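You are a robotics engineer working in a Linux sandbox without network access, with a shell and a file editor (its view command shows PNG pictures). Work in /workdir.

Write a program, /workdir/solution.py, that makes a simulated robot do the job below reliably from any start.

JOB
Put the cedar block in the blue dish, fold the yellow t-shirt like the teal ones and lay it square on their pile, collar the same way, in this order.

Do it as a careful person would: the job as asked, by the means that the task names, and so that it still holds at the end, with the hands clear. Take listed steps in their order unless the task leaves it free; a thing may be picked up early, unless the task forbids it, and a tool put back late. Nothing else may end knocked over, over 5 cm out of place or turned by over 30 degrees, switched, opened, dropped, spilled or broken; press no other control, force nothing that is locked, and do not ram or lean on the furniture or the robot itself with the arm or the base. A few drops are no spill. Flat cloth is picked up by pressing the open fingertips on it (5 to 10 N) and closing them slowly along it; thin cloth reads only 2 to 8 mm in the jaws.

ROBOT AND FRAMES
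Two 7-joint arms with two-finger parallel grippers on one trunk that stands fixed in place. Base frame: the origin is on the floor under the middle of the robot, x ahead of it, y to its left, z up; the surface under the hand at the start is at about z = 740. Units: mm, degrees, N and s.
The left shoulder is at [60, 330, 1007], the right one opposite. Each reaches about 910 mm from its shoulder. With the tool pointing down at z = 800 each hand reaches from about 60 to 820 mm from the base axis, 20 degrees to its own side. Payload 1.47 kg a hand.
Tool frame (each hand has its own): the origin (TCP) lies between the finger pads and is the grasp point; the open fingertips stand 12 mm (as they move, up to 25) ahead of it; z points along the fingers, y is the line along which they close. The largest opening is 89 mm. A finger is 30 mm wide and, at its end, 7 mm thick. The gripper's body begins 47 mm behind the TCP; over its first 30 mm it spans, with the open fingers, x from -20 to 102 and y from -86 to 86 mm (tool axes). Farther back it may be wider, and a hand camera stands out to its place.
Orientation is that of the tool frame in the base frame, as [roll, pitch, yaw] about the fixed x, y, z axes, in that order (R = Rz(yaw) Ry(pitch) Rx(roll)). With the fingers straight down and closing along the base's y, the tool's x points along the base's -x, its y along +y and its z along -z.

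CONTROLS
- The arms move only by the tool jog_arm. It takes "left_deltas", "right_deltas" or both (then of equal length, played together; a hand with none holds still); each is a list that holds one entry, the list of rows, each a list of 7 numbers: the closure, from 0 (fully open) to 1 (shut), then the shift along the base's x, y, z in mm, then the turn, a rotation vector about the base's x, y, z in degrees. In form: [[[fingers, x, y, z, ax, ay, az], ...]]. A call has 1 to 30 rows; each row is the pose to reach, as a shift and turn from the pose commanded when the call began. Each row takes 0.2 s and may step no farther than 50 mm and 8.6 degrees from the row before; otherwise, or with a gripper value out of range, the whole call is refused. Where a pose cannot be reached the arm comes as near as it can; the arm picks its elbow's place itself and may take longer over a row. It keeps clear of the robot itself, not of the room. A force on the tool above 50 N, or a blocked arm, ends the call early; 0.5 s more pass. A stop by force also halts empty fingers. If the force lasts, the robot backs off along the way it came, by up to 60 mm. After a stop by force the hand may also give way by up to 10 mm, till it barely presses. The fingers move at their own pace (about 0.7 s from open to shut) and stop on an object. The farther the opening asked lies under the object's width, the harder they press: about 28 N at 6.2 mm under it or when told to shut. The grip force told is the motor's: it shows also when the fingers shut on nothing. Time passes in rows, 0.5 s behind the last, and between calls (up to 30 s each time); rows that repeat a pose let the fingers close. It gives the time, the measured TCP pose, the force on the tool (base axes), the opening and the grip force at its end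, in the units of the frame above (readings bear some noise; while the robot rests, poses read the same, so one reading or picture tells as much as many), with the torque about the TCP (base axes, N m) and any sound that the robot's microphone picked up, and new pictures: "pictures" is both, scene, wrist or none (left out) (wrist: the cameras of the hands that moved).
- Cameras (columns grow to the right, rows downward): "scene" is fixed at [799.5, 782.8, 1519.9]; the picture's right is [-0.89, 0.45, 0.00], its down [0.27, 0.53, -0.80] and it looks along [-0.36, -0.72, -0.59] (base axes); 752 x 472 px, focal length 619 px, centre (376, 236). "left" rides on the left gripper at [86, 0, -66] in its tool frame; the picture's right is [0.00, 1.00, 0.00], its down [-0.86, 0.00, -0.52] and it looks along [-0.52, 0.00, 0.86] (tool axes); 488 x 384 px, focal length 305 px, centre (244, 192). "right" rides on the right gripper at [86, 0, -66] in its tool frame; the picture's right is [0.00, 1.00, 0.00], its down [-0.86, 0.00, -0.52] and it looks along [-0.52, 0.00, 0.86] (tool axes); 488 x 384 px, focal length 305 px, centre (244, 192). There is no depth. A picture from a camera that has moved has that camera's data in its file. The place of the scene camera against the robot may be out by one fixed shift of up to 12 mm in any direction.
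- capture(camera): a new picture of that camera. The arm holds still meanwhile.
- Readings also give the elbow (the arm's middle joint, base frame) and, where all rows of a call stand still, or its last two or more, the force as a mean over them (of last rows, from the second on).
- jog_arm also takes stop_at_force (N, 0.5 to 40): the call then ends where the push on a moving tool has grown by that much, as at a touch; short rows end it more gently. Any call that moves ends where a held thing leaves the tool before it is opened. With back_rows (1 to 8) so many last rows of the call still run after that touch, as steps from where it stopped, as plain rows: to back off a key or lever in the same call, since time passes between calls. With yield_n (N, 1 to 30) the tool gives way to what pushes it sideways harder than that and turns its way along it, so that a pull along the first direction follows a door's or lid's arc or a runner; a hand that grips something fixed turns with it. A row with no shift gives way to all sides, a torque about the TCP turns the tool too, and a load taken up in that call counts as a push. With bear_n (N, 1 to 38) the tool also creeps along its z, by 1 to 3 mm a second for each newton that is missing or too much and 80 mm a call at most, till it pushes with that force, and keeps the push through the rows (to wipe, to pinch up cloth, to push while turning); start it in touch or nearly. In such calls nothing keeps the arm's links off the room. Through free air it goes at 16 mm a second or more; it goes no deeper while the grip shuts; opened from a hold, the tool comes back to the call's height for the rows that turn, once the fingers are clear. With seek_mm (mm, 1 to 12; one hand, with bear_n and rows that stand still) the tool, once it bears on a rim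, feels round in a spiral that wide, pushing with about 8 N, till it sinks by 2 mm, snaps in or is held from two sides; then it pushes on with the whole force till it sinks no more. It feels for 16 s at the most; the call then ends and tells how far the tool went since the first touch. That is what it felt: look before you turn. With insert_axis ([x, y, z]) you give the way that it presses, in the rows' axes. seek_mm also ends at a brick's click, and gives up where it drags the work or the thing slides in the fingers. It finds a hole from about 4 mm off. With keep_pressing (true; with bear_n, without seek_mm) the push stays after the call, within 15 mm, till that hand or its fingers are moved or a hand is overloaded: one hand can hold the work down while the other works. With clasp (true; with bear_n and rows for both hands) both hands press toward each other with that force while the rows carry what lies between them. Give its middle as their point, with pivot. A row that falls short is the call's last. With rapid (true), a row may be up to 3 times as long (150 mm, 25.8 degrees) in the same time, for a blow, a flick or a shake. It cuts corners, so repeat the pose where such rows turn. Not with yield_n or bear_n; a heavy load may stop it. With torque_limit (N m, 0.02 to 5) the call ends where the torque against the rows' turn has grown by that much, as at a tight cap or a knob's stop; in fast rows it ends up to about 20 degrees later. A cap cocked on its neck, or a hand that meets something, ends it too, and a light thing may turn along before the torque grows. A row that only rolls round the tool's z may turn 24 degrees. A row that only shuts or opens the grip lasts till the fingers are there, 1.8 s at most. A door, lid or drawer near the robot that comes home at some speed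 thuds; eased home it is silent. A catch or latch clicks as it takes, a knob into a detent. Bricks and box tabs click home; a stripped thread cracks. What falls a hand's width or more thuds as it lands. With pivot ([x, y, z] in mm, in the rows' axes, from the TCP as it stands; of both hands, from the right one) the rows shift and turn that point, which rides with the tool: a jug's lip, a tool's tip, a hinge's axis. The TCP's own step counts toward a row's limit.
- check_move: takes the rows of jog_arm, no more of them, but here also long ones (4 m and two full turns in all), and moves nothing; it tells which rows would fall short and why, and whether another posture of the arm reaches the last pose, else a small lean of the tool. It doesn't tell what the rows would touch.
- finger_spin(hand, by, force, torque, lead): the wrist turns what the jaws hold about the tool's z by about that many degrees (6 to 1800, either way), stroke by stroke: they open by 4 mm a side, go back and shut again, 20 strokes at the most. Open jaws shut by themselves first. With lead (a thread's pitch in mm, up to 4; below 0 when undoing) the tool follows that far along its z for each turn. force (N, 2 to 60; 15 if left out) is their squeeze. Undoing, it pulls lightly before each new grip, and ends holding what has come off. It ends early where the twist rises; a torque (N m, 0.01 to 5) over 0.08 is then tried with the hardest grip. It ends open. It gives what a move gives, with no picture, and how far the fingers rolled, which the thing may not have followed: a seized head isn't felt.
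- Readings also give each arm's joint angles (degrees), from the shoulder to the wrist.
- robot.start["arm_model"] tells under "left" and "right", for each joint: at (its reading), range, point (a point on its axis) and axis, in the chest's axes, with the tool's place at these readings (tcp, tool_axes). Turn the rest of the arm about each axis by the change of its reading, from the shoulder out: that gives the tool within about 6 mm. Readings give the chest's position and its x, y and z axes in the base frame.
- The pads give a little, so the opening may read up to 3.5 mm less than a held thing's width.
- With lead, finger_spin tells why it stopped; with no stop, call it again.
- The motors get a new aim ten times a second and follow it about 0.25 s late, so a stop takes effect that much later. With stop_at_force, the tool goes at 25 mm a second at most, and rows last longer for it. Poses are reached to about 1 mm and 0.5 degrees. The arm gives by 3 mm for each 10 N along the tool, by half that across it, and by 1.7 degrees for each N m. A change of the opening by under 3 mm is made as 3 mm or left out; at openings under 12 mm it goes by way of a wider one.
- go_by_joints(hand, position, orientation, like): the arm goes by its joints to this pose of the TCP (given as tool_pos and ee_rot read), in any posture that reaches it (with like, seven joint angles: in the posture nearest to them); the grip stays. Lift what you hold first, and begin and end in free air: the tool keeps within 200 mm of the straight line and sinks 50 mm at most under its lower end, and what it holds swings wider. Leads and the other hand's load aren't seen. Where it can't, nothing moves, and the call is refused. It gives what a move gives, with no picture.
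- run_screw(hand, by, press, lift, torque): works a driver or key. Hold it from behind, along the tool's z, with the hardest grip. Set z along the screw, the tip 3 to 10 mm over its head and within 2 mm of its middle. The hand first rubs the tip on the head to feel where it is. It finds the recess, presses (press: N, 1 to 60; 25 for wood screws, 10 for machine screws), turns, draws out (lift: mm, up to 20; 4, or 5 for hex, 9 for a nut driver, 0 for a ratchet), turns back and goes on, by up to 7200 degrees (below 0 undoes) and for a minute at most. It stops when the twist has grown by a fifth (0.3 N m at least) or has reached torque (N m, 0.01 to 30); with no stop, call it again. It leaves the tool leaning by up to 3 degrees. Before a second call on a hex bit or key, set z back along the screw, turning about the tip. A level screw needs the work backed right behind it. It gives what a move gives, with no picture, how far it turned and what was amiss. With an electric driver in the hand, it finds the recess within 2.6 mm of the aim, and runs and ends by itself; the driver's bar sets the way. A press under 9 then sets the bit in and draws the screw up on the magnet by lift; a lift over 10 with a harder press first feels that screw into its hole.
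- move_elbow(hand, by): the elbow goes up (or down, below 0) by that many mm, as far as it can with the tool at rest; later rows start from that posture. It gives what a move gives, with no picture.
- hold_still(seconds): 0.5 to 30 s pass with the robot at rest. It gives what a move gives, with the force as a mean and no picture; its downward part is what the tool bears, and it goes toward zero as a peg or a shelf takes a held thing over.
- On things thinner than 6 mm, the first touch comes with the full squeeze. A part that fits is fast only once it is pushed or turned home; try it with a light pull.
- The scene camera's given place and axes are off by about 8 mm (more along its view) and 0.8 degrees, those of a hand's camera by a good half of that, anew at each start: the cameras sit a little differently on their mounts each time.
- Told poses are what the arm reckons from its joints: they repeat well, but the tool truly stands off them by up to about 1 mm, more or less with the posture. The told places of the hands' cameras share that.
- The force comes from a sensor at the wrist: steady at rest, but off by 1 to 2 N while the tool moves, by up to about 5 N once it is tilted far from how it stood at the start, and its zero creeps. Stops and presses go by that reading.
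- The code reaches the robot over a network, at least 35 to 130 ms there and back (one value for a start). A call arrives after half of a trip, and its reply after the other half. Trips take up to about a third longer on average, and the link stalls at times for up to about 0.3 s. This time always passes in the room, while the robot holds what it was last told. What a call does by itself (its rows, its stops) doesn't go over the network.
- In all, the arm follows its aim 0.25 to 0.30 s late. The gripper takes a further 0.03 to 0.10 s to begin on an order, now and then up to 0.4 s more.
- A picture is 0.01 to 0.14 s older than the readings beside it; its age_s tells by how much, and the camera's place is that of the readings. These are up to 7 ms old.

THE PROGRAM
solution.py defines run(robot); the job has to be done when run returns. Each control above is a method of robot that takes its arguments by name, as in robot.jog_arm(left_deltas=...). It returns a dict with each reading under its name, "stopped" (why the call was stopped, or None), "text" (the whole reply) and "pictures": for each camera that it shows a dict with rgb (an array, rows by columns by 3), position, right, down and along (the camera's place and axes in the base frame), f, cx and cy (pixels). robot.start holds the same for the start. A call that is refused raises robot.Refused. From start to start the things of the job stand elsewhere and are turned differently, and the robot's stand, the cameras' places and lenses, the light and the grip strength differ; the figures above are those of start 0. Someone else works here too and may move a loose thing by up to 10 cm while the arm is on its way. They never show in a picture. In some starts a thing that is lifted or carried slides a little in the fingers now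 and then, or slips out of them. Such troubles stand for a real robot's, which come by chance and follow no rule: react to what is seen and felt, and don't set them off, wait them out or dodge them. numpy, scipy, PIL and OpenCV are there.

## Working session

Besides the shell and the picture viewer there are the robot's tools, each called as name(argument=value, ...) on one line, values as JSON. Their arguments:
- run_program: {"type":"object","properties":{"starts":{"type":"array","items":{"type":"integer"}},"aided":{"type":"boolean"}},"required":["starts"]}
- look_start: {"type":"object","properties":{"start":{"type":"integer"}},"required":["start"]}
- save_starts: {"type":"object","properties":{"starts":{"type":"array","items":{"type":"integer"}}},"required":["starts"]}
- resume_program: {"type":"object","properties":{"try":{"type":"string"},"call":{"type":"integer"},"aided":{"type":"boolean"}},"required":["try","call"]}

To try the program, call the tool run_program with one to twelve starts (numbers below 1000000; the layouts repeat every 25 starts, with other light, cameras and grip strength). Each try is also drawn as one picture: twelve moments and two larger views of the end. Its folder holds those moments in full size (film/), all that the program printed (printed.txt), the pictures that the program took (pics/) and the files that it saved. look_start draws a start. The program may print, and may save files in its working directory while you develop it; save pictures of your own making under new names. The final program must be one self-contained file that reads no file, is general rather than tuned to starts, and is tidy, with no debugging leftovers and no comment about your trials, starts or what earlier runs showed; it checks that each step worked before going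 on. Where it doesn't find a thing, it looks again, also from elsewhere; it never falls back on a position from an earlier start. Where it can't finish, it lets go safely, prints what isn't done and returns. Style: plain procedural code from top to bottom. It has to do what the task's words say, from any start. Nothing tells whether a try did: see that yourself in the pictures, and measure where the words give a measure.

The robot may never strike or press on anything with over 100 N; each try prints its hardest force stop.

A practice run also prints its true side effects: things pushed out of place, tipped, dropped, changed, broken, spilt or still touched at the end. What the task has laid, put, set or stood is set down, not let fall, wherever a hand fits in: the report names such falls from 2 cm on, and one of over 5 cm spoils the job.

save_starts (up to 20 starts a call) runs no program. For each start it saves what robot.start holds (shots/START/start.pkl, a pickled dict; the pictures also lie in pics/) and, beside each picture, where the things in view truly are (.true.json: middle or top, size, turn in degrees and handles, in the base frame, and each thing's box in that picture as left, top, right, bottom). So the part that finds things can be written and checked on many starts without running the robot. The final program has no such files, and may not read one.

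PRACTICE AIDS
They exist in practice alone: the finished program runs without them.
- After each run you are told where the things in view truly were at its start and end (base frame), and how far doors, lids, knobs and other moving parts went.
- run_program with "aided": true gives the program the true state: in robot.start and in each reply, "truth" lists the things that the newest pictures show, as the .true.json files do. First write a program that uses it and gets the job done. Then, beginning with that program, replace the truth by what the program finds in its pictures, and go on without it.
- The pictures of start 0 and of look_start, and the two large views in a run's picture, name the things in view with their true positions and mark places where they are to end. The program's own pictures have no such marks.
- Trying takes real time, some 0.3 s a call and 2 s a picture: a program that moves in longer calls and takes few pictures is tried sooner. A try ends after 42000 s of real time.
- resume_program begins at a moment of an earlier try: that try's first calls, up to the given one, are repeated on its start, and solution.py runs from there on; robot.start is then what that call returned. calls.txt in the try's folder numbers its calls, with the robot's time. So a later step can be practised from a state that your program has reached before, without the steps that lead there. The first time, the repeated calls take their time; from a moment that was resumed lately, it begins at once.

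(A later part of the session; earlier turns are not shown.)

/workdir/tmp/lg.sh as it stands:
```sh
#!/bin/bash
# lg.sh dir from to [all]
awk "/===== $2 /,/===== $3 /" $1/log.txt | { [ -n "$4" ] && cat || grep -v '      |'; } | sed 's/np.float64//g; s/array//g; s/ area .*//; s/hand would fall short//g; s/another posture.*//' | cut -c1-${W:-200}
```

View /workdir/tmp/a.png

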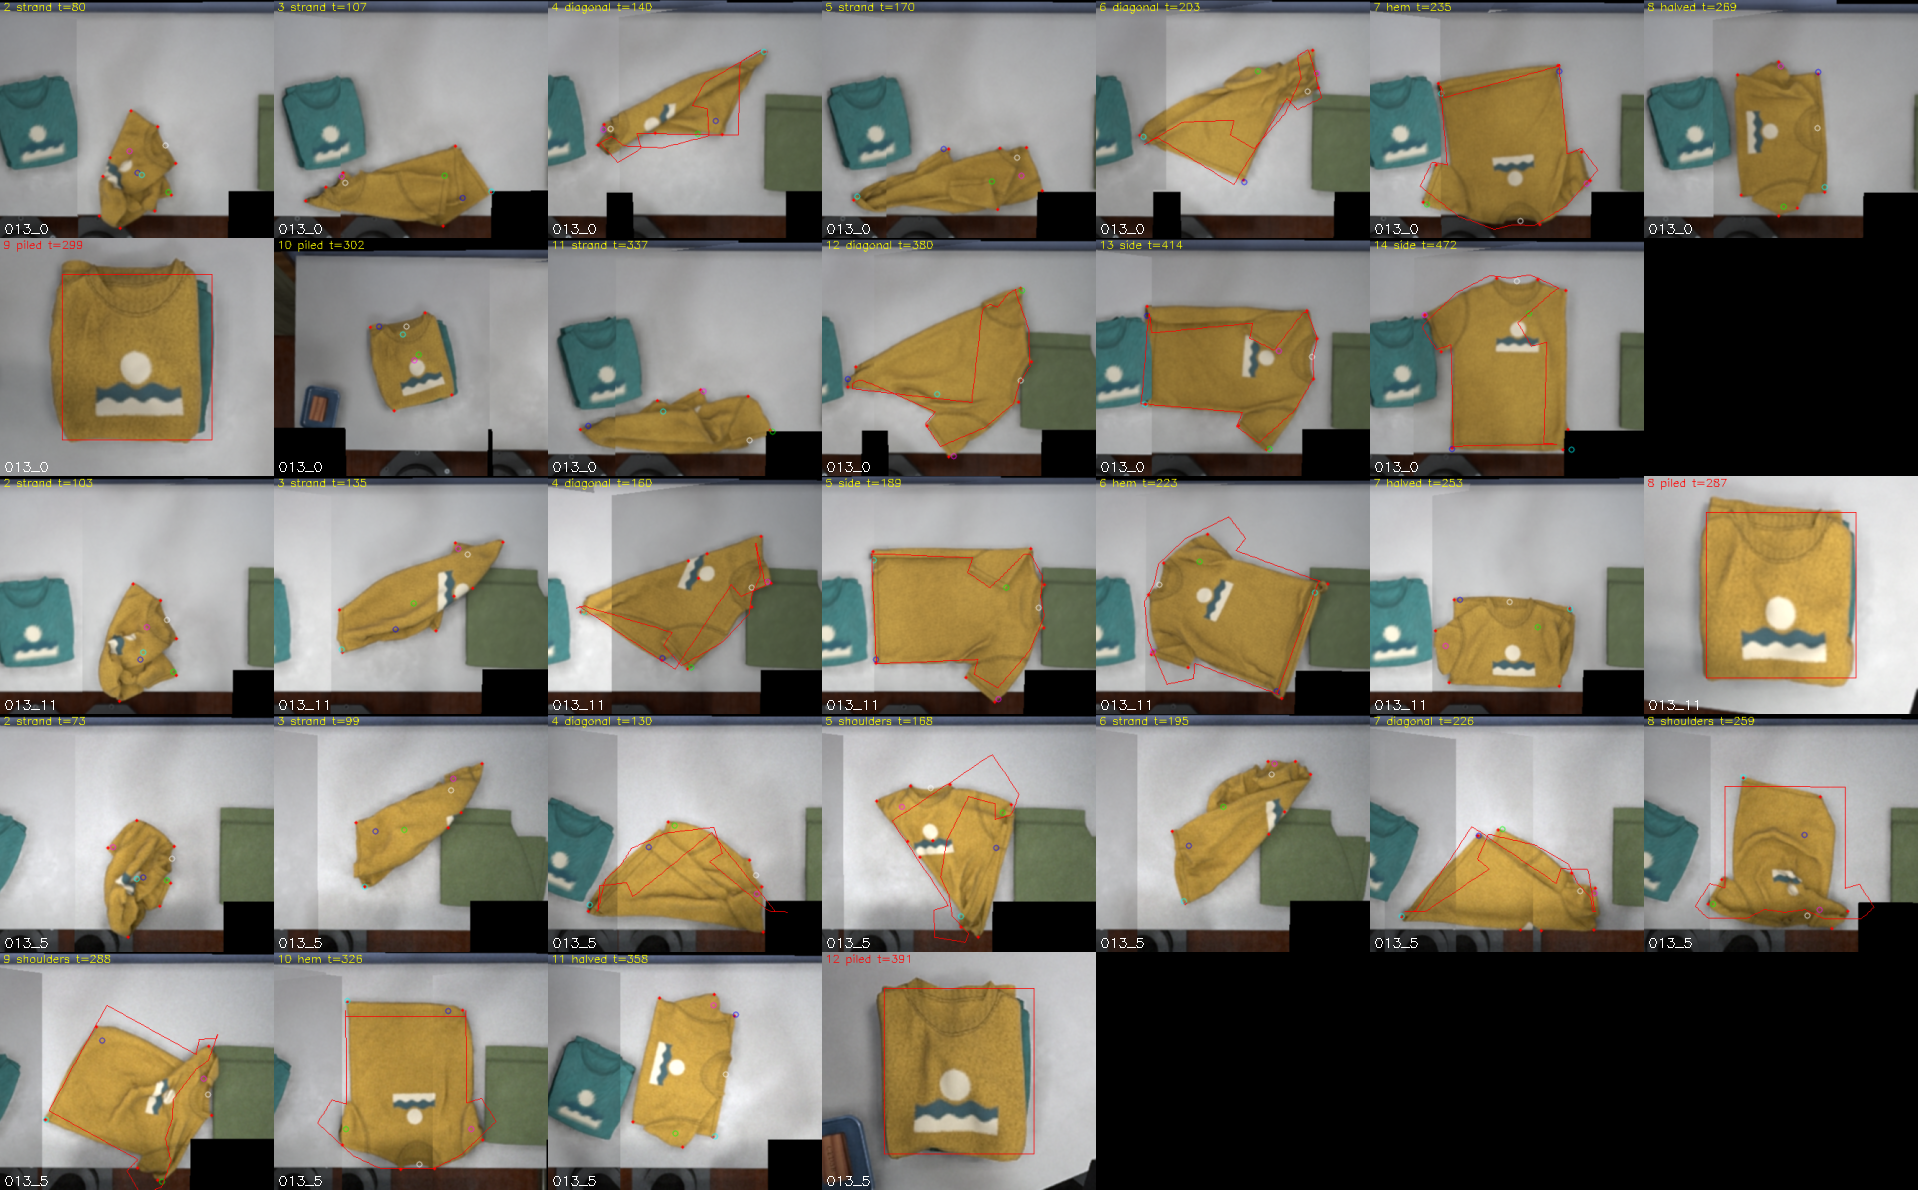

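View /workdir/tmp/b.png

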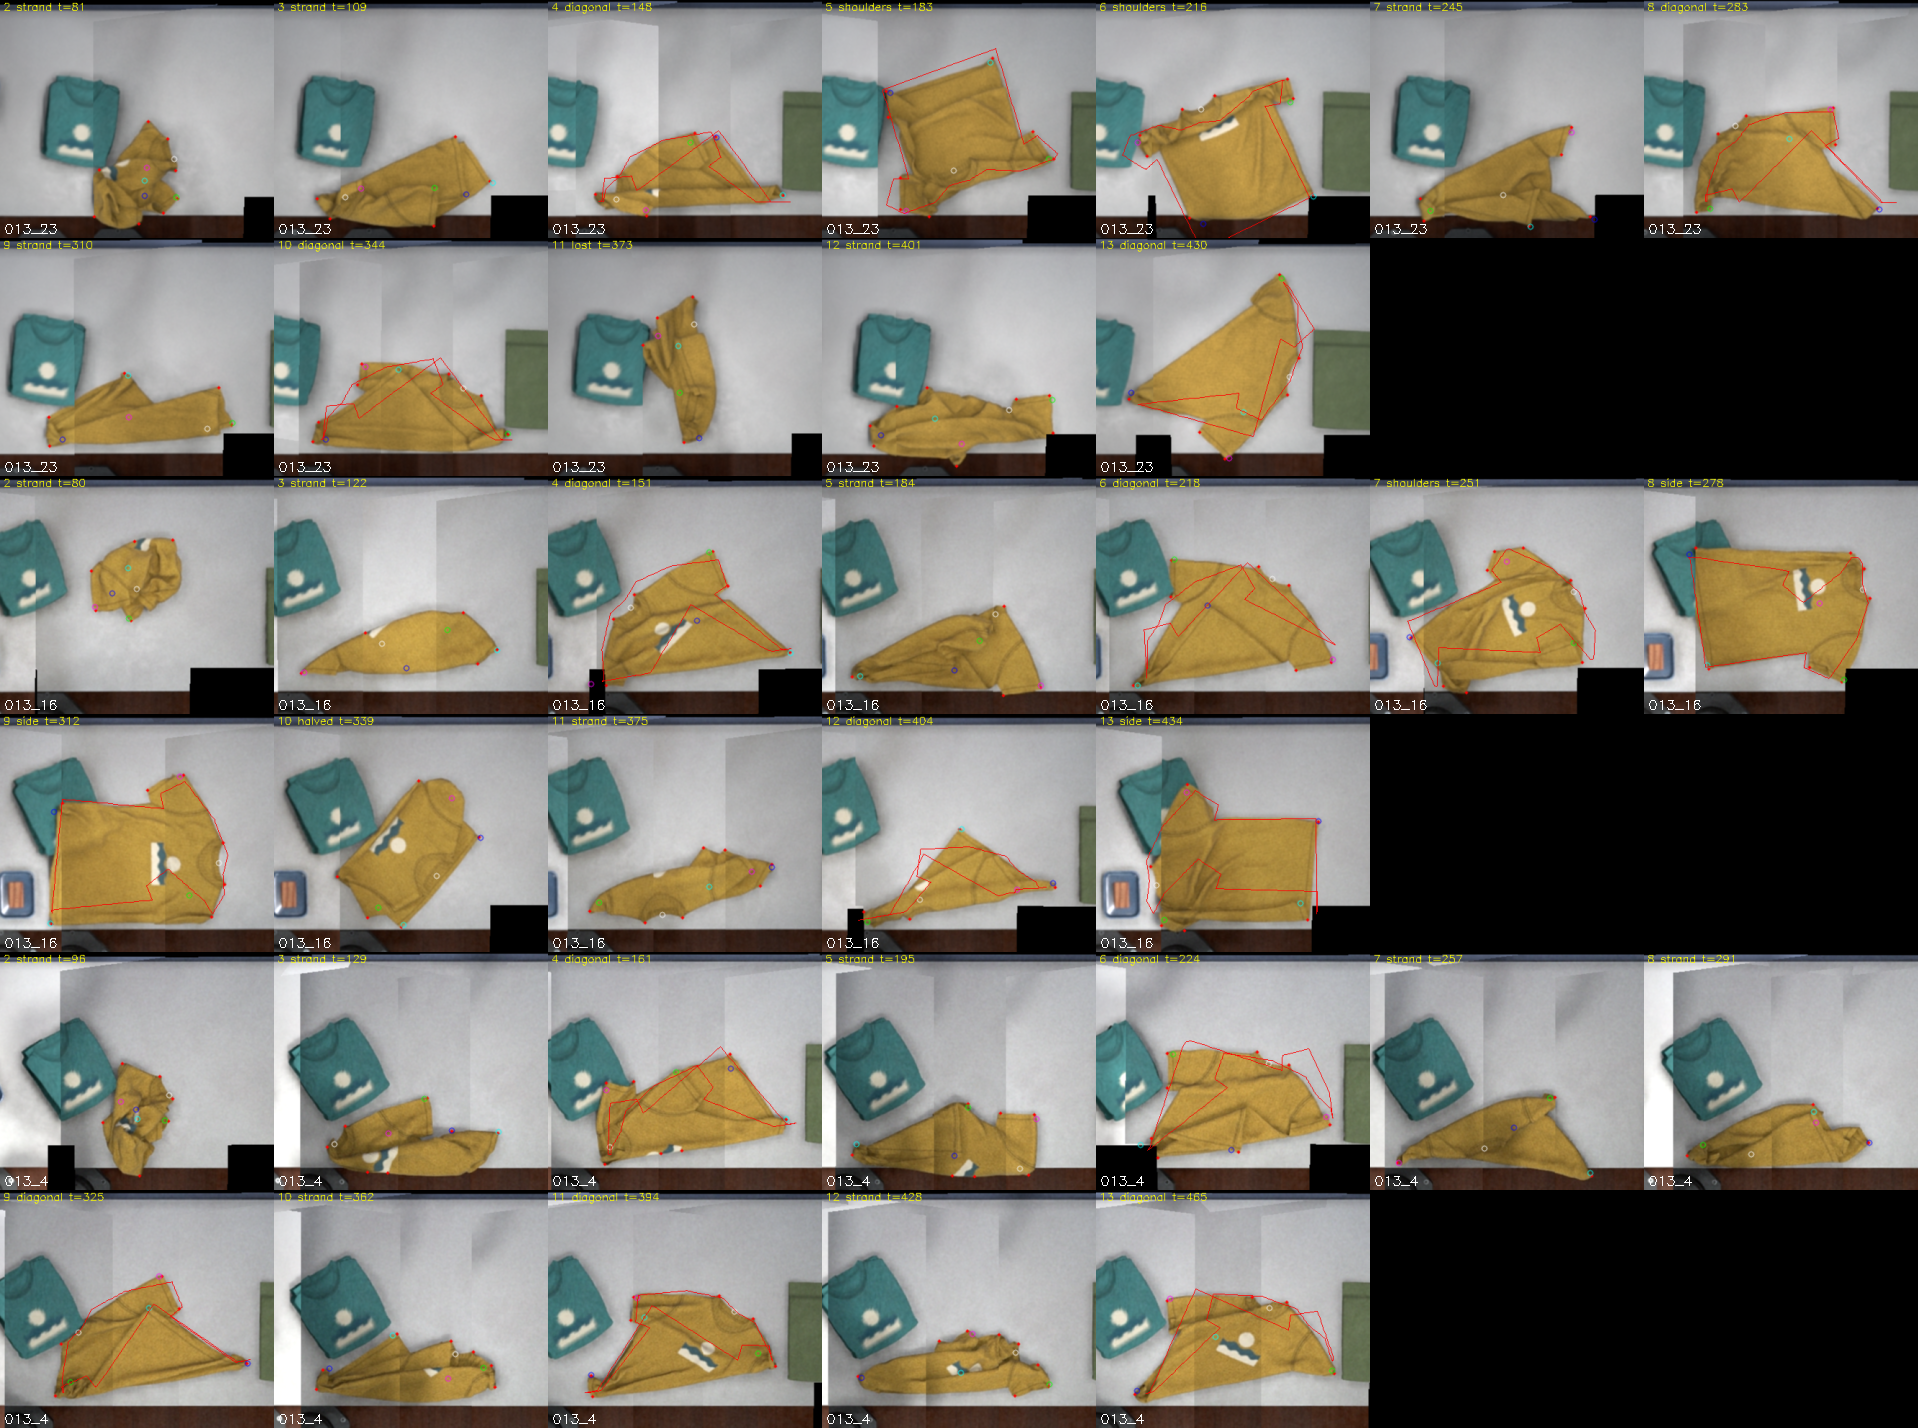

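```bash
cd /workdir; for k in 4 23; do echo "## $k"; W=190 tmp/lg.sh runs/013_start$k 3 99 | grep -v " print \| pile \|every row" | sed "s/\['heap.*, '/'/"; done
```

```text
## 4
129.1 ===== 3 'strand']
129.1 strand (([ 368., -208.]), (75.54888920544586), np.float32(0.6465584)) (([ 406., -682.]), (-56.14085960949632), np.float32(0.7378191)) 475.52
135.1 diagonal cost 33 drop 320 [([  65., -136.]), ([453., 153.])] ((32.5896856630013), ([ 400., -580.]), 10, 1, (300.0))
135.1 pinch {'left': (([ 363., -229.]), -87, (0.)), 'right': (([ 394., -664.]), -85, (0.))}
141.2 plan 32.59 [ 400. -580.] 10 1 300.0
147.5 taut 435 519 528 True
161.6 ===== 4 'diagonal']
161.6 fit 0.83 [45. 93.] [ 453. -153.] 50
161.6 pick [  46 -150] [ 536. -444.] [ 538. -444.]
161.6 pick [138 248] [ 489. -323.] [ 546. -312.]
161.6 pick [ 472 -167] [ 434. -840.] [ 444. -812.]
166.4 pinch {'right': (([ 436., -791.]), -71, (0.))}
173.8 plan 0.03 [ 360. -240.] -80 1 645.0
195.1 ===== 5 'strand']
195.1 strand (([ 346., -178.]), (94.76942102345899), np.float32(0.6813612)) (([ 458., -684.]), (-40.366757543215556), np.float32(0.6945089)) 518.25
202.4 diagonal cost 33 drop 320 [([  65., -136.]), ([453., 153.])] ((32.313837137647916), ([ 400., -580.]), 10, 1, (300.0))
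202.4 pinch {'left': (([ 348., -200.]), -76, (0.)), 'right': (([ 441., -670.]), -77, (0.))}
208.8 plan 32.31 [ 400. -580.] 10 1 300.0
214.6 taut 480 527 528 False
224.4 ===== 6 'diagonal']
224.4 fit 0.84 [453. 153.] [ 34. -72.] 0
224.4 pick [ 138 -248] [ 640. -771.] [ 596. -714.]
224.4 pick [472 167] [ 358. -322.] [ 338. -350.]
229.1 pinch {'right': (([ 436., -807.]), -107, (0.))}
236.0 plan 0.03 [ 360. -240.] -80 1 645.0
257.5 ===== 7 'strand']
257.5 strand (([ 324., -168.]), (124.26134961588123), np.float32(0.8159319)) (([ 288., -708.]), (-113.70176820672314), np.float32(0.73085845)) 541.2
263.6 pinch {'right': (([ 494., -588.]), -56, (0.))}
269.5 plan 0.03 [ 360. -240.] -80 1 645.0
291.6 ===== 8 'strand']
291.6 strand (([ 344., -172.]), (96.24527587396844), np.float32(0.72235113)) (([ 380., -676.]), (-97.41043875985618), np.float32(0.6883217)) 505.28
297.6 diagonal cost 33 drop 320 [([  65., -136.]), ([453., 153.])] ((32.520249265064564), ([ 400., -580.]), 10, 1, (300.0))
297.6 pinch {'left': (([ 346., -194.]), -86, (0.)), 'right': (([ 383., -654.]), -85, (0.))}
303.8 plan 32.52 [ 400. -580.] 10 1 300.0
309.6 taut 461 527 528 False
325.8 ===== 9 'diagonal']
325.8 fit 0.89 [115. 189.] [ 453. -153.] 50
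325.8 pick [ 472 -167] [ 437. -841.] [ 428. -830.]
332.9 pinch {'right': (([ 429., -808.]), -92, (0.))}
340.9 plan 0.03 [ 360. -240.] -80 1 645.0
362.5 ===== 10 'strand']
362.5 strand (([ 356., -174.]), (122.19783500290781), np.float32(0.6914153)) (([ 362., -670.]), (-123.89603279410949), np.float32(0.6929621)) 496.04
368.6 diagonal cost 32 drop 320 [([  65., -136.]), ([453., 153.])] ((32.1025342213438), ([ 400., -560.]), 10, 1, (300.0))
368.6 pinch {'left': (([ 368., -193.]), -90, (0.)), 'right': (([ 374., -652.]), -91, (0.))}
375.0 plan 32.1 [ 400. -560.] 10 1 300.0
380.5 taut 459 504 528 True
394.2 ===== 11 'diagonal']
394.2 fit 0.89 [453. 153.] [  99. -171.] 50
394.2 pick [472 167] [ 345. -302.] [ 336. -322.]
400.6 pinch {'right': (([ 354., -335.]), -36, (-2.))}
406.0 plan 0.03 [ 360. -240.] -80 1 645.0
428.7 ===== 12 'strand']
428.7 strand (([ 392., -214.]), (77.37239679746152), np.float32(0.7092034)) (([ 364., -744.]), (-120.72953901398371), np.float32(0.69528234)) 530.74
435.2 diagonal cost 36 drop 320 [([  65., -136.]), ([453., 153.])] ((32.00422495681817), ([ 400., -580.]), 10, 1, (300.0))
435.2 pinch {'left': (([ 387., -235.]), -90, (0.)), 'right': (([ 375., -725.]), -91, (0.))}
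445.7 plan 32.0 [ 400. -580.] 10 1 300.0
450.8 taut 490 533 535 False
465.4 ===== 13 'diagonal']
465.4 fit 0.8 [453. 153.] [  55. -114.] 25
465.4 pick [ 46 150] [ 614. -643.] [ 604. -626.]
465.4 pick [  46 -150] [ 445. -843.] [ 440. -830.]
465.4 pick [ 138 -248] [ 572. -798.] [ 598. -712.]
465.4 pick [472 167] [ 345. -322.] [ 342. -290.]
472.3 side cost 98 drop 387 [([453., 153.]), ([ 65., 136.])] ((82.51261575682754), ([ 740., -320.]), 0, -1, (466.5684591045973))
472.3 pinch {'left': (([ 346., -314.]), -51, (0.)), 'right': (([ 581., -619.]), -54, (0.))}
484.1 plan 82.51 [ 740. -320.] 0 -1 466.57
489.2 taut 387 413 413 False
495.2 end [{'name': 'cedar block', 'centre': [539.0, 17.0, 754.0], 'size': [70.0, 40.0, 20.0], 'yaw': 23.0, 'tilt': 0, 'foot_top_z': [744.0, 764.0]}, {'name': 'blue dish', 'top': [538.0, 18.
## 23
109.2 ===== 3 'strand']
109.2 strand (([460.,  10.]), (69.72445810683423), np.float32(0.7107502)) (([ 508., -470.]), (-99.40886662522999), np.float32(0.69218874)) 482.39
115.5 diagonal cost 17 drop 320 [([  65., -136.]), ([453., 153.])] ((16.98387097091718), ([ 720., -400.]), 30, -1, (390.0))
115.5 check 10 left : row 5, 6 (row 5: the arm would meet the other arm; short by 40.0 mm and 3.0 degrees; 
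115.5 diagonal cost 20 drop 320 [([  65., -136.]), ([453., 153.])] ((19.22013357790233), ([ 720., -380.]), 40, -1, (390.0))
115.5 check 11 left : row 6 (row 6: the arm would meet the other arm; short by 70.0 mm and 10.0 degrees; 
115.5 diagonal cost 23 drop 320 [([  65., -136.]), ([453., 153.])] ((23.079764729677986), ([ 460., -420.]), 0, 1, (300.0))
115.5 pinch {'left': (([452., -11.]), -81, (0.)), 'right': (([ 512., -448.]), -85, (0.))}
126.3 plan 23.08 [ 460. -420.] 0 1 300.0
132.7 taut 440 522 528 True
148.3 ===== 4 'diagonal']
148.3 fit 0.85 [ 65. 136.] [ 453. -153.] 80
148.3 pick [ 46 150] [ 452. -154.] [ 452. -150.]
148.3 pick [  46 -150] [ 622. -334.] [ 620. -334.]
148.3 pick [ 472 -167] [ 449. -685.] [ 468. -666.]
154.9 shoulders cost 43 drop 407 [([ 65., 136.]), ([  65., -136.])] ((42.9534422358173), ([ 500., -400.]), 20, 1, (350.0))
154.9 pinch {'left': (([ 456., -174.]), -52, (0.)), 'right': (([ 598., -343.]), -51, (0.))}
166.0 plan 42.95 [ 500. -400.] 20 1 350.0
172.1 taut 221 294 297 False
183.1 ===== 5 'shoulders']
183.1 fit 0.92 [ 65. 136.] [  82. -153.] 50
183.1 pick [ 46 150] [ 437. -252.] [ 418. -240.]
183.1 pick [  46 -150] [ 539. -534.] [ 540. -532.]
183.1 pick [138 248] [ 442. -152.] [ 430. -190.]
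183.1 pick [ 138 -248] [ 584. -627.] [ 570. -616.]
189.9 shoulders cost 25 drop 407 [([ 65., 136.]), ([  65., -136.])] ((19.519926231184836), ([ 680., -300.]), 40, -1, (407.22145856547127))
189.9 check 10 left : row 5 (row 5: the arm would meet the other arm; short by 47.0 mm and 5.0 degrees; 
189.9 shoulders cost 27 drop 407 [([ 65., 136.]), ([  65., -136.])] ((22.290214987451396), ([ 700., -340.]), 30, -1, (407.22145856547127))
189.9 check 10 left : row 5 (row 5: the arm would meet the other arm; short by 13.0 mm and 1.0 degrees; 
189.9 shoulders cost 33 drop 407 [([ 65., 136.]), ([  65., -136.])] ((28.16254447945734), ([ 680., -280.]), 50, -1, (407.22145856547127))
189.9 check 10 left : row 5 (row 5: the arm would meet the other arm; short by 26.0 mm and 4.0 degrees; 
189.9 shoulders cost 40 drop 407 [([ 65., 136.]), ([  65., -136.])] ((34.68086447337919), ([ 700., -340.]), 20, -1, (464.44291713094253))
189.9 pinch {'left': (([ 442., -243.]), -66, (0.)), 'right': (([ 563., -526.]), -66, (0.))}
200.9 plan 34.68 [ 700. -340.] 20 -1 464.44
206.5 taut 308 333 333 False
216.8 ===== 6 'shoulders']
216.8 fit 0.89 [ 65. 136.] [  99. -171.] 50
216.8 pick [ 46 150] [ 651. -176.] [ 650. -176.]
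216.8 pick [138 248] [ 579. -109.] [ 578. -176.]
216.8 pick [ 138 -248] [ 789. -558.] [ 792. -566.]
216.8 pick [ 472 -167] [ 462. -629.] [ 472. -636.]
224.3 pinch {'right': (([ 773., -555.]), -28, (10.))}
230.3 plan 0.88 [460. -20.] -80 1 645.0
245.8 ===== 7 'strand']
245.8 strand (([460., -12.]), (66.00190750641136), np.float32(0.61020887)) (([ 410., -484.]), (-103.1016587314006), np.float32(0.8406806)) 474.64
250.8 diagonal cost 90 drop 320 [([  65., -136.]), ([453., 153.])] ((16.943607869763035), ([ 720., -400.]), 30, -1, (390.0))
250.8 check 11 left : row 6, 7 (row 6: the arm would meet the other arm; short by 40.0 mm and 5.0 degrees; 
250.8 diagonal cost 92 drop 320 [([  65., -136.]), ([453., 153.])] ((19.264892663212176), ([ 720., -380.]), 40, -1, (390.0))
250.8 check 11 left : row 6 (row 6: the arm would meet the other arm; short by 63.0 mm and 10.0 degrees; 
250.8 diagonal cost 96 drop 320 [([  65., -136.]), ([453., 153.])] ((23.07971900208801), ([ 460., -420.]), 0, 1, (300.0))
250.8 pinch {'left': (([451., -32.]), -93, (0.)), 'right': (([ 415., -463.]), -90, (0.))}
261.8 plan 23.08 [ 460. -420.] 0 1 300.0
268.8 taut 431 512 528 True
283.4 ===== 8 'diagonal']
283.4 fit 0.78 [115. 189.] [ 453. -153.] 50
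283.4 pick [ 472 -167] [ 448. -684.] [ 432. -630.]
288.7 pinch {'right': (([ 434., -608.]), -97, (0.))}
295.5 plan 1.11 [460. -60.] -80 1 645.0
310.4 ===== 9 'strand']
310.4 strand (([434., -50.]), (144.5677191884847), np.float32(0.6983759)) (([ 492., -556.]), (-108.65841948288592), np.float32(0.7068832)) 509.31
316.6 diagonal cost 17 drop 320 [([  65., -136.]), ([453., 153.])] ((17.12660081161959), ([ 720., -400.]), 30, -1, (390.0))
316.6 check 10 left : row 5, 6 (row 5: the arm would meet the other arm; short by 37.0 mm and 3.0 degrees; 
316.6 diagonal cost 19 drop 320 [([  65., -136.]), ([453., 153.])] ((19.22466399625858), ([ 720., -380.]), 40, -1, (390.0))
316.6 check 11 left : row 6 (row 6: the arm would meet the other arm; short by 65.0 mm and 11.0 degrees; 
316.6 diagonal cost 24 drop 320 [([  65., -136.]), ([453., 153.])] ((23.6679623144033), ([ 460., -420.]), 0, 1, (300.0))
316.6 pinch {'left': (([452., -63.]), -85, (0.)), 'right': (([ 499., -535.]), -85, (0.))}
324.2 plan 23.67 [ 460. -420.] 0 1 300.0
330.0 taut 473 526 528 False
344.4 ===== 10 'diagonal']
344.4 fit 0.8 [ 65. 136.] [ 453. -153.] 50
344.4 pick [ 46 150] [ 451. -154.] [ 442. -154.]
344.4 pick [  46 -150] [ 652. -333.] [ 664. -334.]
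344.4 pick [ 472 -167] [ 451. -685.] [ 466. -672.]
350.5 shoulders cost 43 drop 407 [([ 65., 136.]), ([  65., -136.])] ((42.86774160573515), ([ 500., -400.]), 20, 1, (350.0))
350.5 pinch {'left': (([ 461., -168.]), -41, (0.)), 'right': (([ 640., -333.]), -40, (0.))}
360.5 plan 42.87 [ 500. -400.] 20 1 350.0
373.7 ===== 11 'lost']
378.7 pinch {'right': (([ 463., -255.]), -29, (0.))}
384.0 plan 0.89 [460.   0.] -80 1 645.0
401.1 ===== 12 'strand']
401.1 strand (([434.,   8.]), (127.28878919425148), np.float32(0.5986079)) (([ 574., -480.]), (-38.56000924226084), np.float32(0.70533645)) 507.68
406.4 diagonal cost 18 drop 320 [([  65., -136.]), ([453., 153.])] ((16.9812418732666), ([ 720., -400.]), 30, -1, (390.0))
406.4 check 10 left : row 5, 6 (row 5: the arm would meet the other arm; short by 38.0 mm and 2.0 degrees; 
406.4 diagonal cost 20 drop 320 [([  65., -136.]), ([453., 153.])] ((19.21109887957058), ([ 720., -380.]), 40, -1, (390.0))
406.4 pinch {'left': (([447., -10.]), -76, (0.)), 'right': (([ 557., -466.]), -75, (0.))}
413.1 plan 19.21 [ 720. -380.] 40 -1 390.0
416.9 SHORT 14 of 17 24 time_s: 416.9
left_tool_pos: [278.1, -416.1, 1105.4]
left_ee_rot: [150.6, -28.3, -47.8]
left_contact_force: [0.4, -0.3, 0.2]
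left_wrist_torque: [0.09, -0.01, -0.05]
left_grip_width: 4.8
left_grasp_force: 24.1
left_joint angles: [51.5, 42.8, 34.4, 55.0, -7.3, 50.3, 18.0]
left_elbow: [181.0, 131.0, 11
419.2 SHORT 0 of 3 26 time_s: 419.2
left_tool_pos: [277.0, -415.4, 1106.6]
left_ee_rot: [150.8, -28.4, -47.8]
left_contact_force: [0.8, -0.4, -0.2]
left_wrist_torque: [0.05, 0.04, -0.09]
left_grip_width: 4.8
left_grasp_force: 23.6
left_joint angles: [51.5, 42.5, 34.4, 55.3, -7.3, 50.4, 18.0]
left_elbow: [179.9, 132.2, 11
419.2 taut 469 492 528 False
430.1 ===== 13 'diagonal']
430.1 fit 0.87 [453. 153.] [  55. -114.] 0
430.1 pick [ 46 150] [ 613. -602.] [ 614. -594.]
430.1 pick [  46 -150] [ 874. -600.] [ 872. -598.]
430.1 pick [ 138 -248] [ 758. -669.] [ 678. -626.]
430.1 pick [472 167] [ 549. -180.] [ 564. -154.]
430.1 pick [ 472 -167] [ 459. -500.] [ 398. -420.]
437.5 side cost 82 drop 387 [([453., 153.]), ([ 65., 136.])] ((65.57943439409358), ([ 820., -100.]), 10, -1, (501.5684591045973))
437.5 pinch {'left': (([ 569., -178.]), -85, (4.)), 'right': (([ 620., -571.]), -83, (0.))}
453.3 plan 65.58 [ 820. -100.] 10 -1 501.57
458.4 taut 396 421 421 False
465.3 end [{'name': 'cedar block', 'centre': [741.0, 240.0, 754.0], 'size': [70.0, 40.0, 20.0], 'yaw': -8.0, 'tilt': 0, 'foot_top_z': [744.0, 764.0]}, {'name': 'blue dish', 'top': [731.0, 24
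```

```bash
cd /workdir; for k in 16 0; do echo "## $k"; W=170 tmp/lg.sh runs/013_start$k 4 99 | grep -v " pile \|every row\|pinch \|^left\|^right\|plan " | sed "s/\['heap.*, '/'/"; done
```

```text
## 16
151.2 ===== 4 'diagonal']
151.2 print [ 510. -413.] 45.4 sun 44 9 band [ 20. 115.] 1832 988
151.2 fit 0.89 [148. 226.] [ 452. -126.] 50
151.2 pick [ 46 150] [ 475. -209.] [ 474. -218.]
151.2 pick [138 248] [ 387. -210.] [ 376. -220.]
151.2 pick [ 472 -167] [ 478. -734.] [ 468. -730.]
184.5 print [ 616. -176.] 22.9 sun 52 4 band [ 25. 113.] 2100 1380
184.5 ===== 5 'strand']
184.5 strand (([ 400., -144.]), (114.71977869795754), np.float32(0.7092034)) (([ 370., -668.]), (-117.33617809210783), np.float32(0.6914153)) 524.86
190.2 diagonal cost 28 drop 320 [([  65., -136.]), ([453., 153.])] ((11.397434338478426), ([ 660., -360.]), 40, -1, (390.0))
190.2 check 11 left : row 6 (row 6: the arm would meet the other arm; short by 63.0 mm and 11.0 degrees; 
190.2 diagonal cost 29 drop 320 [([  65., -136.]), ([453., 153.])] ((13.093477111523853), ([ 660., -420.]), 30, -1, (345.0))
190.2 check 11 left : row 6 (row 6: the arm would meet the other arm; short by 43.0 mm and 7.0 degrees; 
190.2 diagonal cost 31 drop 320 [([  65., -136.]), ([453., 153.])] ((14.790604241011833), ([ 440., -460.]), 10, 1, (300.0))
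203.1 taut 486 530 530 False
218.6 print [ 615. -175.] 22.7 sun 53 3 band [ 26. 114.] 2292 1444
218.6 ===== 6 'diagonal']
218.6 fit 0.86 [ 65. 136.] [ 453. -153.] 0
218.6 pick [ 46 150] [ 395. -199.] [ 380. -204.]
218.6 pick [  46 -150] [ 663. -333.] [ 720. -334.]
218.6 pick [ 472 -167] [ 487. -722.] [ 440. -710.]
225.8 shoulders cost 44 drop 407 [([ 65., 136.]), ([  65., -136.])] ((42.92388410775493), ([ 620., -320.]), 40, -1, (350.0))
225.8 check 10 left : row 5 (row 5: the arm would meet the other arm; short by 40.0 mm and 4.0 degrees; 
225.8 shoulders cost 51 drop 407 [([ 65., 136.]), ([  65., -136.])] ((50.22630384831781), ([ 620., -280.]), 50, -1, (407.22145856547127))
225.8 check 10 left : row 5 (row 5: the arm would meet the other arm; short by 67.0 mm and 7.0 degrees; 
225.8 shoulders cost 54 drop 407 [([ 65., 136.]), ([  65., -136.])] ((53.66794277874507), ([ 620., -360.]), 30, -1, (350.0))
225.8 check 11 left : row 6 (row 6: the arm would meet the other arm; short by 18.0 mm and 3.0 degrees; 
225.8 shoulders cost 56 drop 407 [([ 65., 136.]), ([  65., -136.])] ((55.1621234132632), ([ 420., -420.]), 10, 1, (350.0))
239.9 taut 318 341 342 False
251.1 print [ 613. -170.] 21.9 sun 54 0 band [ 24. 115.] 2084 1532
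251.1 ===== 7 'shoulders']
251.1 print [ 566. -411.] -69.4 sun 53 4 band [ 25. 109.] 2080 1264
251.1 fit 0.88 [449.  50.] [ 65. 136.] 25
251.1 pick [ 46 150] [ 448. -637.] [ 444. -610.]
251.1 pick [  46 -150] [ 701. -526.] [ 702. -526.]
251.1 pick [ 472 -167] [ 553. -126.] [ 508. -134.]
256.7 side cost 162 drop 387 [([ 453., -153.]), ([  65., -136.])] ((147.21897466615368), ([ 720., -340.]), 0, -1, (466.5684591045973))
268.2 taut 395 420 420 False
278.4 ===== 8 'side']
278.4 print [ 640. -420.] -82.4 sun 53 4 band [ 23. 113.] 2192 1340
278.4 fit 0.94 [453. 153.] [45. 93.] 25
278.4 waist [ 635. -383.] {1: (114.63808184713562), -1: 170}
278.4 pick [  46 -150] [ 504. -580.] [ 498. -590.]
278.4 pick [ 138 -248] [ 394. -503.] [ 386. -538.]
278.4 pick [472 167] [ 730. -113.] [ 758. -132.]
278.4 pick [ 472 -167] [ 426. -161.] [ 422. -168.]
286.1 check 3 left : row 1 (row 1: the arm would meet the other arm; short by 14.0 mm and 1.0 degrees; 
286.1 hem cost 113 drop 453 [([ 453., -153.]), ([453., 153.])] ((49.383665603847135), ([ 660., -340.]), 40, -1, (460.0))
286.1 check 11 left : row 6 (row 6: the arm would meet the other arm; short by 53.0 mm and 12.0 degrees; 
286.1 hem cost 119 drop 453 [([ 453., -153.]), ([453., 153.])] ((56.16521558879862), ([ 640., -260.]), 50, -1, (460.0))
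286.1 check 11 left : row 6 (row 6: the arm would meet the other arm; short by 25.0 mm and 4.0 degrees; 
286.1 side cost 123 drop 387 [([ 453., -153.]), ([  65., -136.])] ((107.7334474934103), ([ 400., -340.]), 0, 1, (396.5684591045973))
298.8 taut 391 415 416 False
312.6 ===== 9 'side']
312.6 print [ 541. -407.] -89.6 sun 50 -1 band [ 22. 116.] 2248 1248
312.6 fit 0.95 [453. 153.] [ 55. 114.] 0
312.6 waist [ 541. -370.] {1: (167.12638266445862), -1: (162.908342108925)}
318.3 halved cost 65 drop 239 [([ 233., -143.]), ([233., 147.])] ((58.25445170960743), ([ 640., -280.]), 50, -1, (330.3333333333333))
339.0 print [ 614. -172.] 20.9 sun 54 3 band [ 25. 114.] 2172 1608
339.0 ===== 10 'halved']
339.0 print [ 607. -271.] -130.3 sun 49 24 band [16. 76.] 804 1352
375.0 print [ 616. -176.] 22.7 sun 52 4 band [ 26. 112.] 2084 1420
375.0 ===== 11 'strand']
375.0 strand (([ 410., -160.]), (118.32437998838317), np.float32(0.78808975)) (([ 540., -666.]), (-65.28273099241413), np.float32(0.71539056)) 522.43
382.1 diagonal cost 11 drop 320 [([  65., -136.]), ([453., 153.])] ((11.285534633899722), ([ 660., -360.]), 40, -1, (390.0))
382.1 check 10 left : row 5 (row 5: the arm would meet the other arm; short by 55.0 mm and 6.0 degrees; 
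382.1 diagonal cost 13 drop 320 [([  65., -136.]), ([453., 153.])] ((13.036247878577175), ([ 660., -420.]), 30, -1, (345.0))
382.1 check 10 left : row 5, 6 (row 5: the arm would meet the other arm; short by 44.0 mm and 4.0 degrees; 
382.1 diagonal cost 15 drop 320 [([  65., -136.]), ([453., 153.])] ((14.832220853728503), ([ 440., -460.]), 10, 1, (300.0))
394.8 taut 480 527 528 False
404.3 print [ 614. -172.] 21.7 sun 54 4 band [ 25. 114.] 2256 1432
404.3 ===== 12 'diagonal']
404.3 fit 0.77 [453. 153.] [  82. -153.] 120
404.3 pick [ 46 150] [ 588. -510.] [ 610. -522.]
404.3 pick [  46 -150] [ 477. -724.] [ 470. -726.]
404.3 pick [472 167] [ 384. -201.] [ 408. -216.]
410.6 side cost 123 drop 387 [([453., 153.]), ([ 65., 136.])] ((108.2639119084579), ([ 400., -340.]), 0, 1, (396.5684591045973))
424.7 taut 332 368 413 True
434.7 ===== 13 'side']
434.7 fit 0.89 [45. 93.] [451. 101.] 0
434.7 pick [  46 -150] [ 644. -136.] [ 644. -132.]
434.7 pick [ 138 -248] [ 743. -227.] [ 762. -204.]
434.7 pick [ 472 -167] [ 666. -562.] [ 658. -568.]
440.4 side cost 220 drop 387 [([  65., -136.]), ([ 453., -153.])] ((152.12296495536074), ([ 400., -340.]), 0, 1, (396.56845910459725))
453.5 taut 391 418 418 False
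459.9 end [{'name': 'cedar block', 'centre': [458.0, -19.0, 754.0], 'size': [70.0, 40.0, 20.0], 'yaw': 1.0, 'tilt': 0, 'foot_top_z': [744.0, 764.0]}, {'name': 'blue dish'
## 0
140.7 ===== 4 'diagonal']
140.7 fit 0.59 [45. 93.] [ 453. -153.] 120
170.4 print [530. -11.] 14.1 sun 54 4 band [ 25. 119.] 2468 1532
170.4 ===== 5 'strand']
170.4 strand (([404.,  58.]), (94.58545635502487), np.float32(0.72157776)) (([ 430., -466.]), (-110.40739577499653), np.float32(0.6658933)) 524.64
176.7 diagonal cost 9 drop 320 [([  65., -136.]), ([453., 153.])] ((8.910157960360186), ([ 680., -380.]), 30, -1, (390.0))
188.2 SHORT 15 of 17 33 time_s: 188.2
189.9 SHORT 0 of 1 19 time_s: 189.9
192.1 SHORT 0 of 3 19 time_s: 192.1
192.1 taut 482 501 528 False
193.5 SHORT 0 of 15 498 time_s: 193.5
203.5 print [531.  -6.] 13.2 sun 54 0 band [ 25. 116.] 2300 1532
203.5 ===== 6 'diagonal']
203.5 fit 0.75 [453. 153.] [ 34. -72.] 80
203.5 pick [ 138 -248] [ 687. -640.] [ 716. -630.]
203.5 pick [472 167] [ 558. -148.] [ 584. -134.]
203.5 pick [ 472 -167] [ 446. -395.] [ 460. -422.]
210.6 hem cost 28 drop 453 [([453., 153.]), ([ 453., -153.])] ((17.016535149203456), ([ 740., -280.]), 10, -1, (460.0))
224.7 taut 275 322 330 True
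235.8 print [530.  -9.] 12.8 sun 55 3 band [ 26. 116.] 2428 1532
235.8 ===== 7 'hem']
235.8 print [ 515. -312.] -175.3 sun 51 1 band [ 22. 113.] 2060 1228
235.8 fit 0.97 [426. 151.] [ 453. -153.] 25
235.8 waist [ 552. -309.] {1: (154.2122486571897), -1: 170}
242.8 halved cost 37 drop 239 [([ 233, -150]), ([233., 134.])] ((35.01577240831823), ([ 580., -140.]), 90, -1, (283.0))
269.0 print [529.  -8.] 13.3 sun 55 3 band [ 26. 118.] 2400 1520
269.0 ===== 8 'halved']
269.0 print [ 593. -158.] -87.9 sun 53 0 band [ 22. 115.] 2136 1292
269.0 chest [1. 1. 1.]
269.0 halved 247.34 {1: (1.0), -1: (1.0)}
274.5 drape way 15 1 ['right', 'left']
274.5 check 15 left : row 9, 11, 12, 13 (row 9: the arm would meet the other arm; short by 8.0 mm and 6.0 degrees; 
274.5 check 15 left : row 11, 12 (row 11: the arm would meet the other arm; short by 14.0 mm and 0.0 degrees; 
299.1 print [541. -10.] 13.9 sun 55 5 band [ 23. 118.] 2240 1400
299.1 ===== 9 packet
302.0 ===== 10 'piled']
302.0 print [547.  -9.] 17.1 sun 54 1 band [ 24. 118.] 2256 1380
337.4 print [524. -17.] 12.2 sun 54 5 band [ 25. 117.] 2340 1468
337.4 ===== 11 'strand']
337.4 strand (([428.,  64.]), (78.88089726059589), np.float32(0.7811292)) (([ 426., -464.]), (-107.6179579808969), np.float32(0.66744006)) 528.0
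343.7 diagonal cost 10 drop 320 [([  65., -136.]), ([453., 153.])] ((9.050223821696838), ([ 680., -380.]), 30, -1, (390.0))
364.0 SHORT 14 of 17 31 time_s: 364.0
364.9 SHORT 0 of 2 18 time_s: 364.9
365.8 SHORT 0 of 1 18 time_s: 365.8
368.4 SHORT 0 of 3 21 time_s: 368.4
368.4 taut 485 503 531 False
369.4 SHORT 0 of 15 498 time_s: 369.4
380.3 print [525. -11.] 11.2 sun 54 0 band [ 25. 115.] 2228 1560
380.3 ===== 12 'diagonal']
380.3 fit 0.87 [426. 151.] [ 148. -226.] 25
380.3 pick [ 46 150] [ 433. -514.] [ 428. -520.]
380.3 pick [  46 -150] [ 707. -635.] [ 708. -626.]
380.3 pick [138 248] [ 380. -390.] [ 352. -412.]
380.3 pick [ 138 -248] [ 817. -600.] [ 820. -612.]
380.3 pick [472 167] [ 540. -145.] [ 546. -132.]
387.9 side cost 73 drop 387 [([453., 153.]), ([ 65., 136.])] ((53.51367675212294), ([ 740., -320.]), 0, -1, (396.5684591045973))
404.9 taut 367 412 413 False
414.8 print [524. -14.] 11.3 sun 54 4 band [ 26. 115.] 2396 1508
414.8 ===== 13 'side']
414.8 print [ 631. -377.] -94.5 sun 53 1 band [ 22. 112.] 2096 1332
414.8 fit 0.94 [451. 101.] [ 65. 136.] 25
414.8 waist [ 633. -340.] {1: (135.56994378698224), -1: (159.87259181246674)}
414.8 pick [ 46 150] [ 751. -534.] [ 760. -534.]
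414.8 pick [  46 -150] [ 479. -509.] [ 480. -512.]
414.8 pick [ 472 -167] [499. -83.] [498. -94.]
420.9 side cost 101 drop 387 [([ 453., -153.]), ([  65., -136.])] ((34.7210763617402), ([ 600., -440.]), 90, 1, (396.5684591045973))
462.0 taut 353 388 413 True
472.6 print [524.  -6.] 9.9 sun 54 1 band [ 25. 116.] 2308 1524
472.6 ===== 14 'side']
472.6 print [ 654. -326.] -0.7 sun 52 -1 band [ 22. 116.] 2240 1388
472.6 fit 0.97 [452. 126.] [ 65. 136.] 0
472.6 waist [ 617. -325.] {1: 170, -1: (136.63447991349562)}
479.0 halved cost 36 drop 239 [([233, 150]), ([ 233., -117.])] ((33.42796472467122), ([ 400., -260.]), 0, 1, (306.6666666666667))
495.4 end [{'name': 'cedar block', 'centre': [481.0, 291.0, 754.0], 'size': [70.0, 40.0, 20.0], 'yaw': -11.0, 'tilt': 0, 'foot_top_z': [744.0, 764.0]}, {'name': 'blue dis
```

```bash
cd /workdir; for k in 0 11 5; do echo "## $k"; grep -v "      |" runs/013_start$k/log.txt | grep -B8 -A1 "on pile" | sed 's/np.float64//g; s/array//g' | grep -v check | cut -c1-420; done; cat tmp/load.py; cat tmp/t2.py; ls runs/013_start0
```

```text
## 0
269.0 chest [1. 1. 1.]
269.0 halved 247.34 {1: (1.0), -1: (1.0)}
274.5 drape way 15 1 ['right', 'left']
274.5 pinch {'right': (([ 703., -294.]), -82, (0.)), 'left': (([ 697., -132.]), -71, (26.))}
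299.1 print [541. -10.] 13.9 sun 55 5 band [ 23. 118.] 2240 1400
299.1 on pile off [  8.  13.  -0. -18.] out [10.  4.  2.  2.] 1.0 [-70.  -4.   1.]
299.1 ===== 9 packet area [{'name': 'yellow t-shirt', 'centre': [603.0, 20.0, 796.0], 'corners': [[478.0, 69.0, 803.0], [529.0, -90.0, 813.0], [751.0, -22.0, 788.0], [707.0, 142.0, 783.0]], 'top_z': 838.0, 'own_corners': [[714.0, 114.0, 784.0], [692.0, 48.0, 783.0], [637.0, 4.0, 782.0], [620.0, 16.0, 802.0]], 'lies_open': 0.26, 'neck': [714.0, 39.0, 791.0]}]
## 11
253.4 ===== 7 ['heap', 'strand', 'strand', 'diagonal', 'side', 'hem', 'halved'] area 85312.0 [{'name': 'yellow t-shirt', 'centre': [536.0, -246.0, 748.0], 'corners': [[428.0, -387.0, 758.0], [638.0, -415.0, 750.0], [667.0, -95.0, 750.0], [469.0, -53.0, 742.0]], 'top_z': 777.0, 'own_corners': [[664.0, -109.0, 742.0], [638.0, -415.0, 750.0], [589.0, -325.0, 746.0], [536.0, -70.0, 741.0]], 'lies_open': 0.46, 'neck': [65
253.4 print [ 463. -260.] -2.0 sun 53 5 band [ 21. 116.] 2180 1368
253.4 chest [1. 1. 1.]
253.4 halved 246.23 {1: (0.9333333333333333), -1: (1.0)}
257.2 drape way 11 1 ['left', 'right']
257.2 pinch {'left': (([ 607., -147.]), -1, (6.)), 'right': (([ 447., -154.]), -1, (30.0))}
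287.1 print [516.  71.] 4.4 sun 53 8 band [ 23. 114.] 2164 1360
287.1 on pile off [ 6.  7.  2. -9.] out [12.  1.  8.  3.] 1.0 [-79.  -4.  -3.]
287.1 ===== 8 packet area [{'name': 'yellow t-shirt', 'centre': [584.0, 88.0, 795.0], 'corners': [[470.0, 173.0, 796.0], [486.0, -12.0, 805.0], [719.0, 18.0, 792.0], [714.0, 199.0, 780.0]], 'top_z': 832.0, 'own_corners': [[707.0, 164.0, 786.0], [672.0, 63.0, 783.0], [582.0, 85.0, 782.0], [597.0, 66.0, 806.0]], 'lies_open': 0.28, 'neck': [701.0, 100.0, 788.0]}]
## 5
358.5 ===== 11 ['heap', 'strand', 'strand', 'diagonal', 'shoulders', 'strand', 'diagonal', 'shoulders', 'shoulders', 'hem', 'halved'] area 89480.0 [{'name': 'yellow t-shirt', 'centre': [538.0, -105.0, 747.0], 'corners': [[348.0, -192.0, 745.0], [687.0, -249.0, 744.0], [732.0, -37.0, 752.0], [388.0, 36.0, 745.0]], 'top_z': 765.0, 'own_corners': [[687.0, -249.0, 744.0], [348.0, -192.0, 745.0], [356.0, -82.0, 741.0], [7
358.5 print [550. -33.] -103.1 sun 54 1 band [ 23. 117.] 2324 1400
358.5 chest [1. 1. 1.]
358.5 halved 237.99 {1: (1.0), -1: (1.0)}
362.9 drape way 5 1 ['right', 'left']
362.9 pinch {'right': (([ 625., -194.]), -91, (0.)), 'left': (([658., -36.]), -101, 24)}
391.7 print [410. 187.] -24.5 sun 54 2 band [ 25. 113.] 2084 1304
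391.7 on pile off [  4.   1.   3. -15.] out [7. 7. 6. 3.] 1.0 [-74.   5.  -2.]
391.7 ===== 12 packet area [{'name': 'yellow t-shirt', 'centre': [474.0, 159.0, 796.0], 'corners': [[336.0, 128.0, 805.0], [554.0, 37.0, 791.0], [623.0, 206.0, 791.0], [401.0, 281.0, 800.0]], 'top_z': 823.0, 'own_corners': [[601.0, 155.0, 783.0], [560.0, 96.0, 783.0], [485.0, 152.0, 782.0], [480.0, 132.0, 810.0]], 'lies_open': 0.25, 'neck': [584.0, 119.0, 790.0]}]
import pickle,glob,sys,os,numpy as np,cv2
os.chdir('/workdir/tmp')
g={}; exec(compile(open('/workdir/dev/core.py').read(),'core.py','exec'),g); g['log']=lambda *a:None
def load(f):
    d=pickle.load(open(f,'rb'))
    for s in d['shots']: s['rgb']=s['rgb'].astype('f4')
    g['room'].clear(); g['room'].update({k:(v.astype('f4') if isinstance(v,np.ndarray) and v.ndim==2 else v) for k,v in d['room'].items()})
    return d
exec(open('/workdir/tmp/load.py').read())
globals().update({k:v for k,v in g.items() if not k.startswith('__')})
ims=[]
def rect(s,c,h,z):
    P = shifted(c, h, *np.meshgrid(np.arange(165, -165, -.5), np.arange(160, -160, -.5), indexing="ij"))
    ray = np.dstack([P, np.full(P.shape[:2], z)]) - s["position"]; u, v = ((s[k] - .5 + s["f"] * (ray @ s[a]) / (ray @ s["along"])).astype("f4") for k, a in (("cx", "right"), ("cy", "down")))
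    im = np.clip(cv2.remap(s["rgb"].astype("f4"), u, v, cv2.INTER_CUBIC)[..., ::-1] * 190, 0, 255).astype("u1").copy()
    cv2.rectangle(im,(320-215,330-244),(320+215,330+244),(0,0,255),1); return im
d=load('/workdir/runs/012_start20/s07.pkl'); ims.append(rect(d['shots'][0],np.array([627,75.]),0,778))
d=load('/workdir/runs/012_start20/s08.pkl'); ims.append(rect(d['shots'][0],np.array([627,75.]),0,797))
for p in d['truth'][0]['corners']+[d['truth'][0]['neck']]: cv2.circle(ims[-1],(int(320-2*(p[1]-75)),int(330-2*(p[0]-627))),5,(255,0,0),2)
d=load('/workdir/runs/012_start8/s12.pkl'); print(d['truth'],room['pile']); c,h=room['pile']; ims.append(rect(d['shots'][0],c,h,797))
for p in d['truth'][0]['corners']+[d['truth'][0]['neck']]: a,l=local(np.array(p[:2]),c,h); cv2.circle(ims[-1],(int(320-2*l),int(330-2*a)),5,(255,0,0),2)
cv2.imwrite('/workdir/tmp/a.png',np.hstack(ims))
calls.txt
film
film.png
g01_hang.png
g02_hang.png
g03_hang.png
g04_hang.png
g05_hang.png
g06_hang.png
g07_hang.png
g08_draped.png
g08_over_pile.png
g10_hang.png
g11_hang.png
g12_hang.png
g13_hang.png
g14_hang.png
log.txt
pics
printed.txt
s01.pkl
s02.pkl
s03.pkl
s04.pkl
s05.pkl
s06.pkl
s07.pkl
s08.pkl
s09.pkl
s10.pkl
s11.pkl
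s12.pkl
s13.pkl
s14.pkl
solution.py
v01.png
v02.png
v03.png
v04.png
v05.png
v06.png
v07.png
v08.png
v09.png
v10.png
v11.png
v12.png
v13.png
v14.png
```

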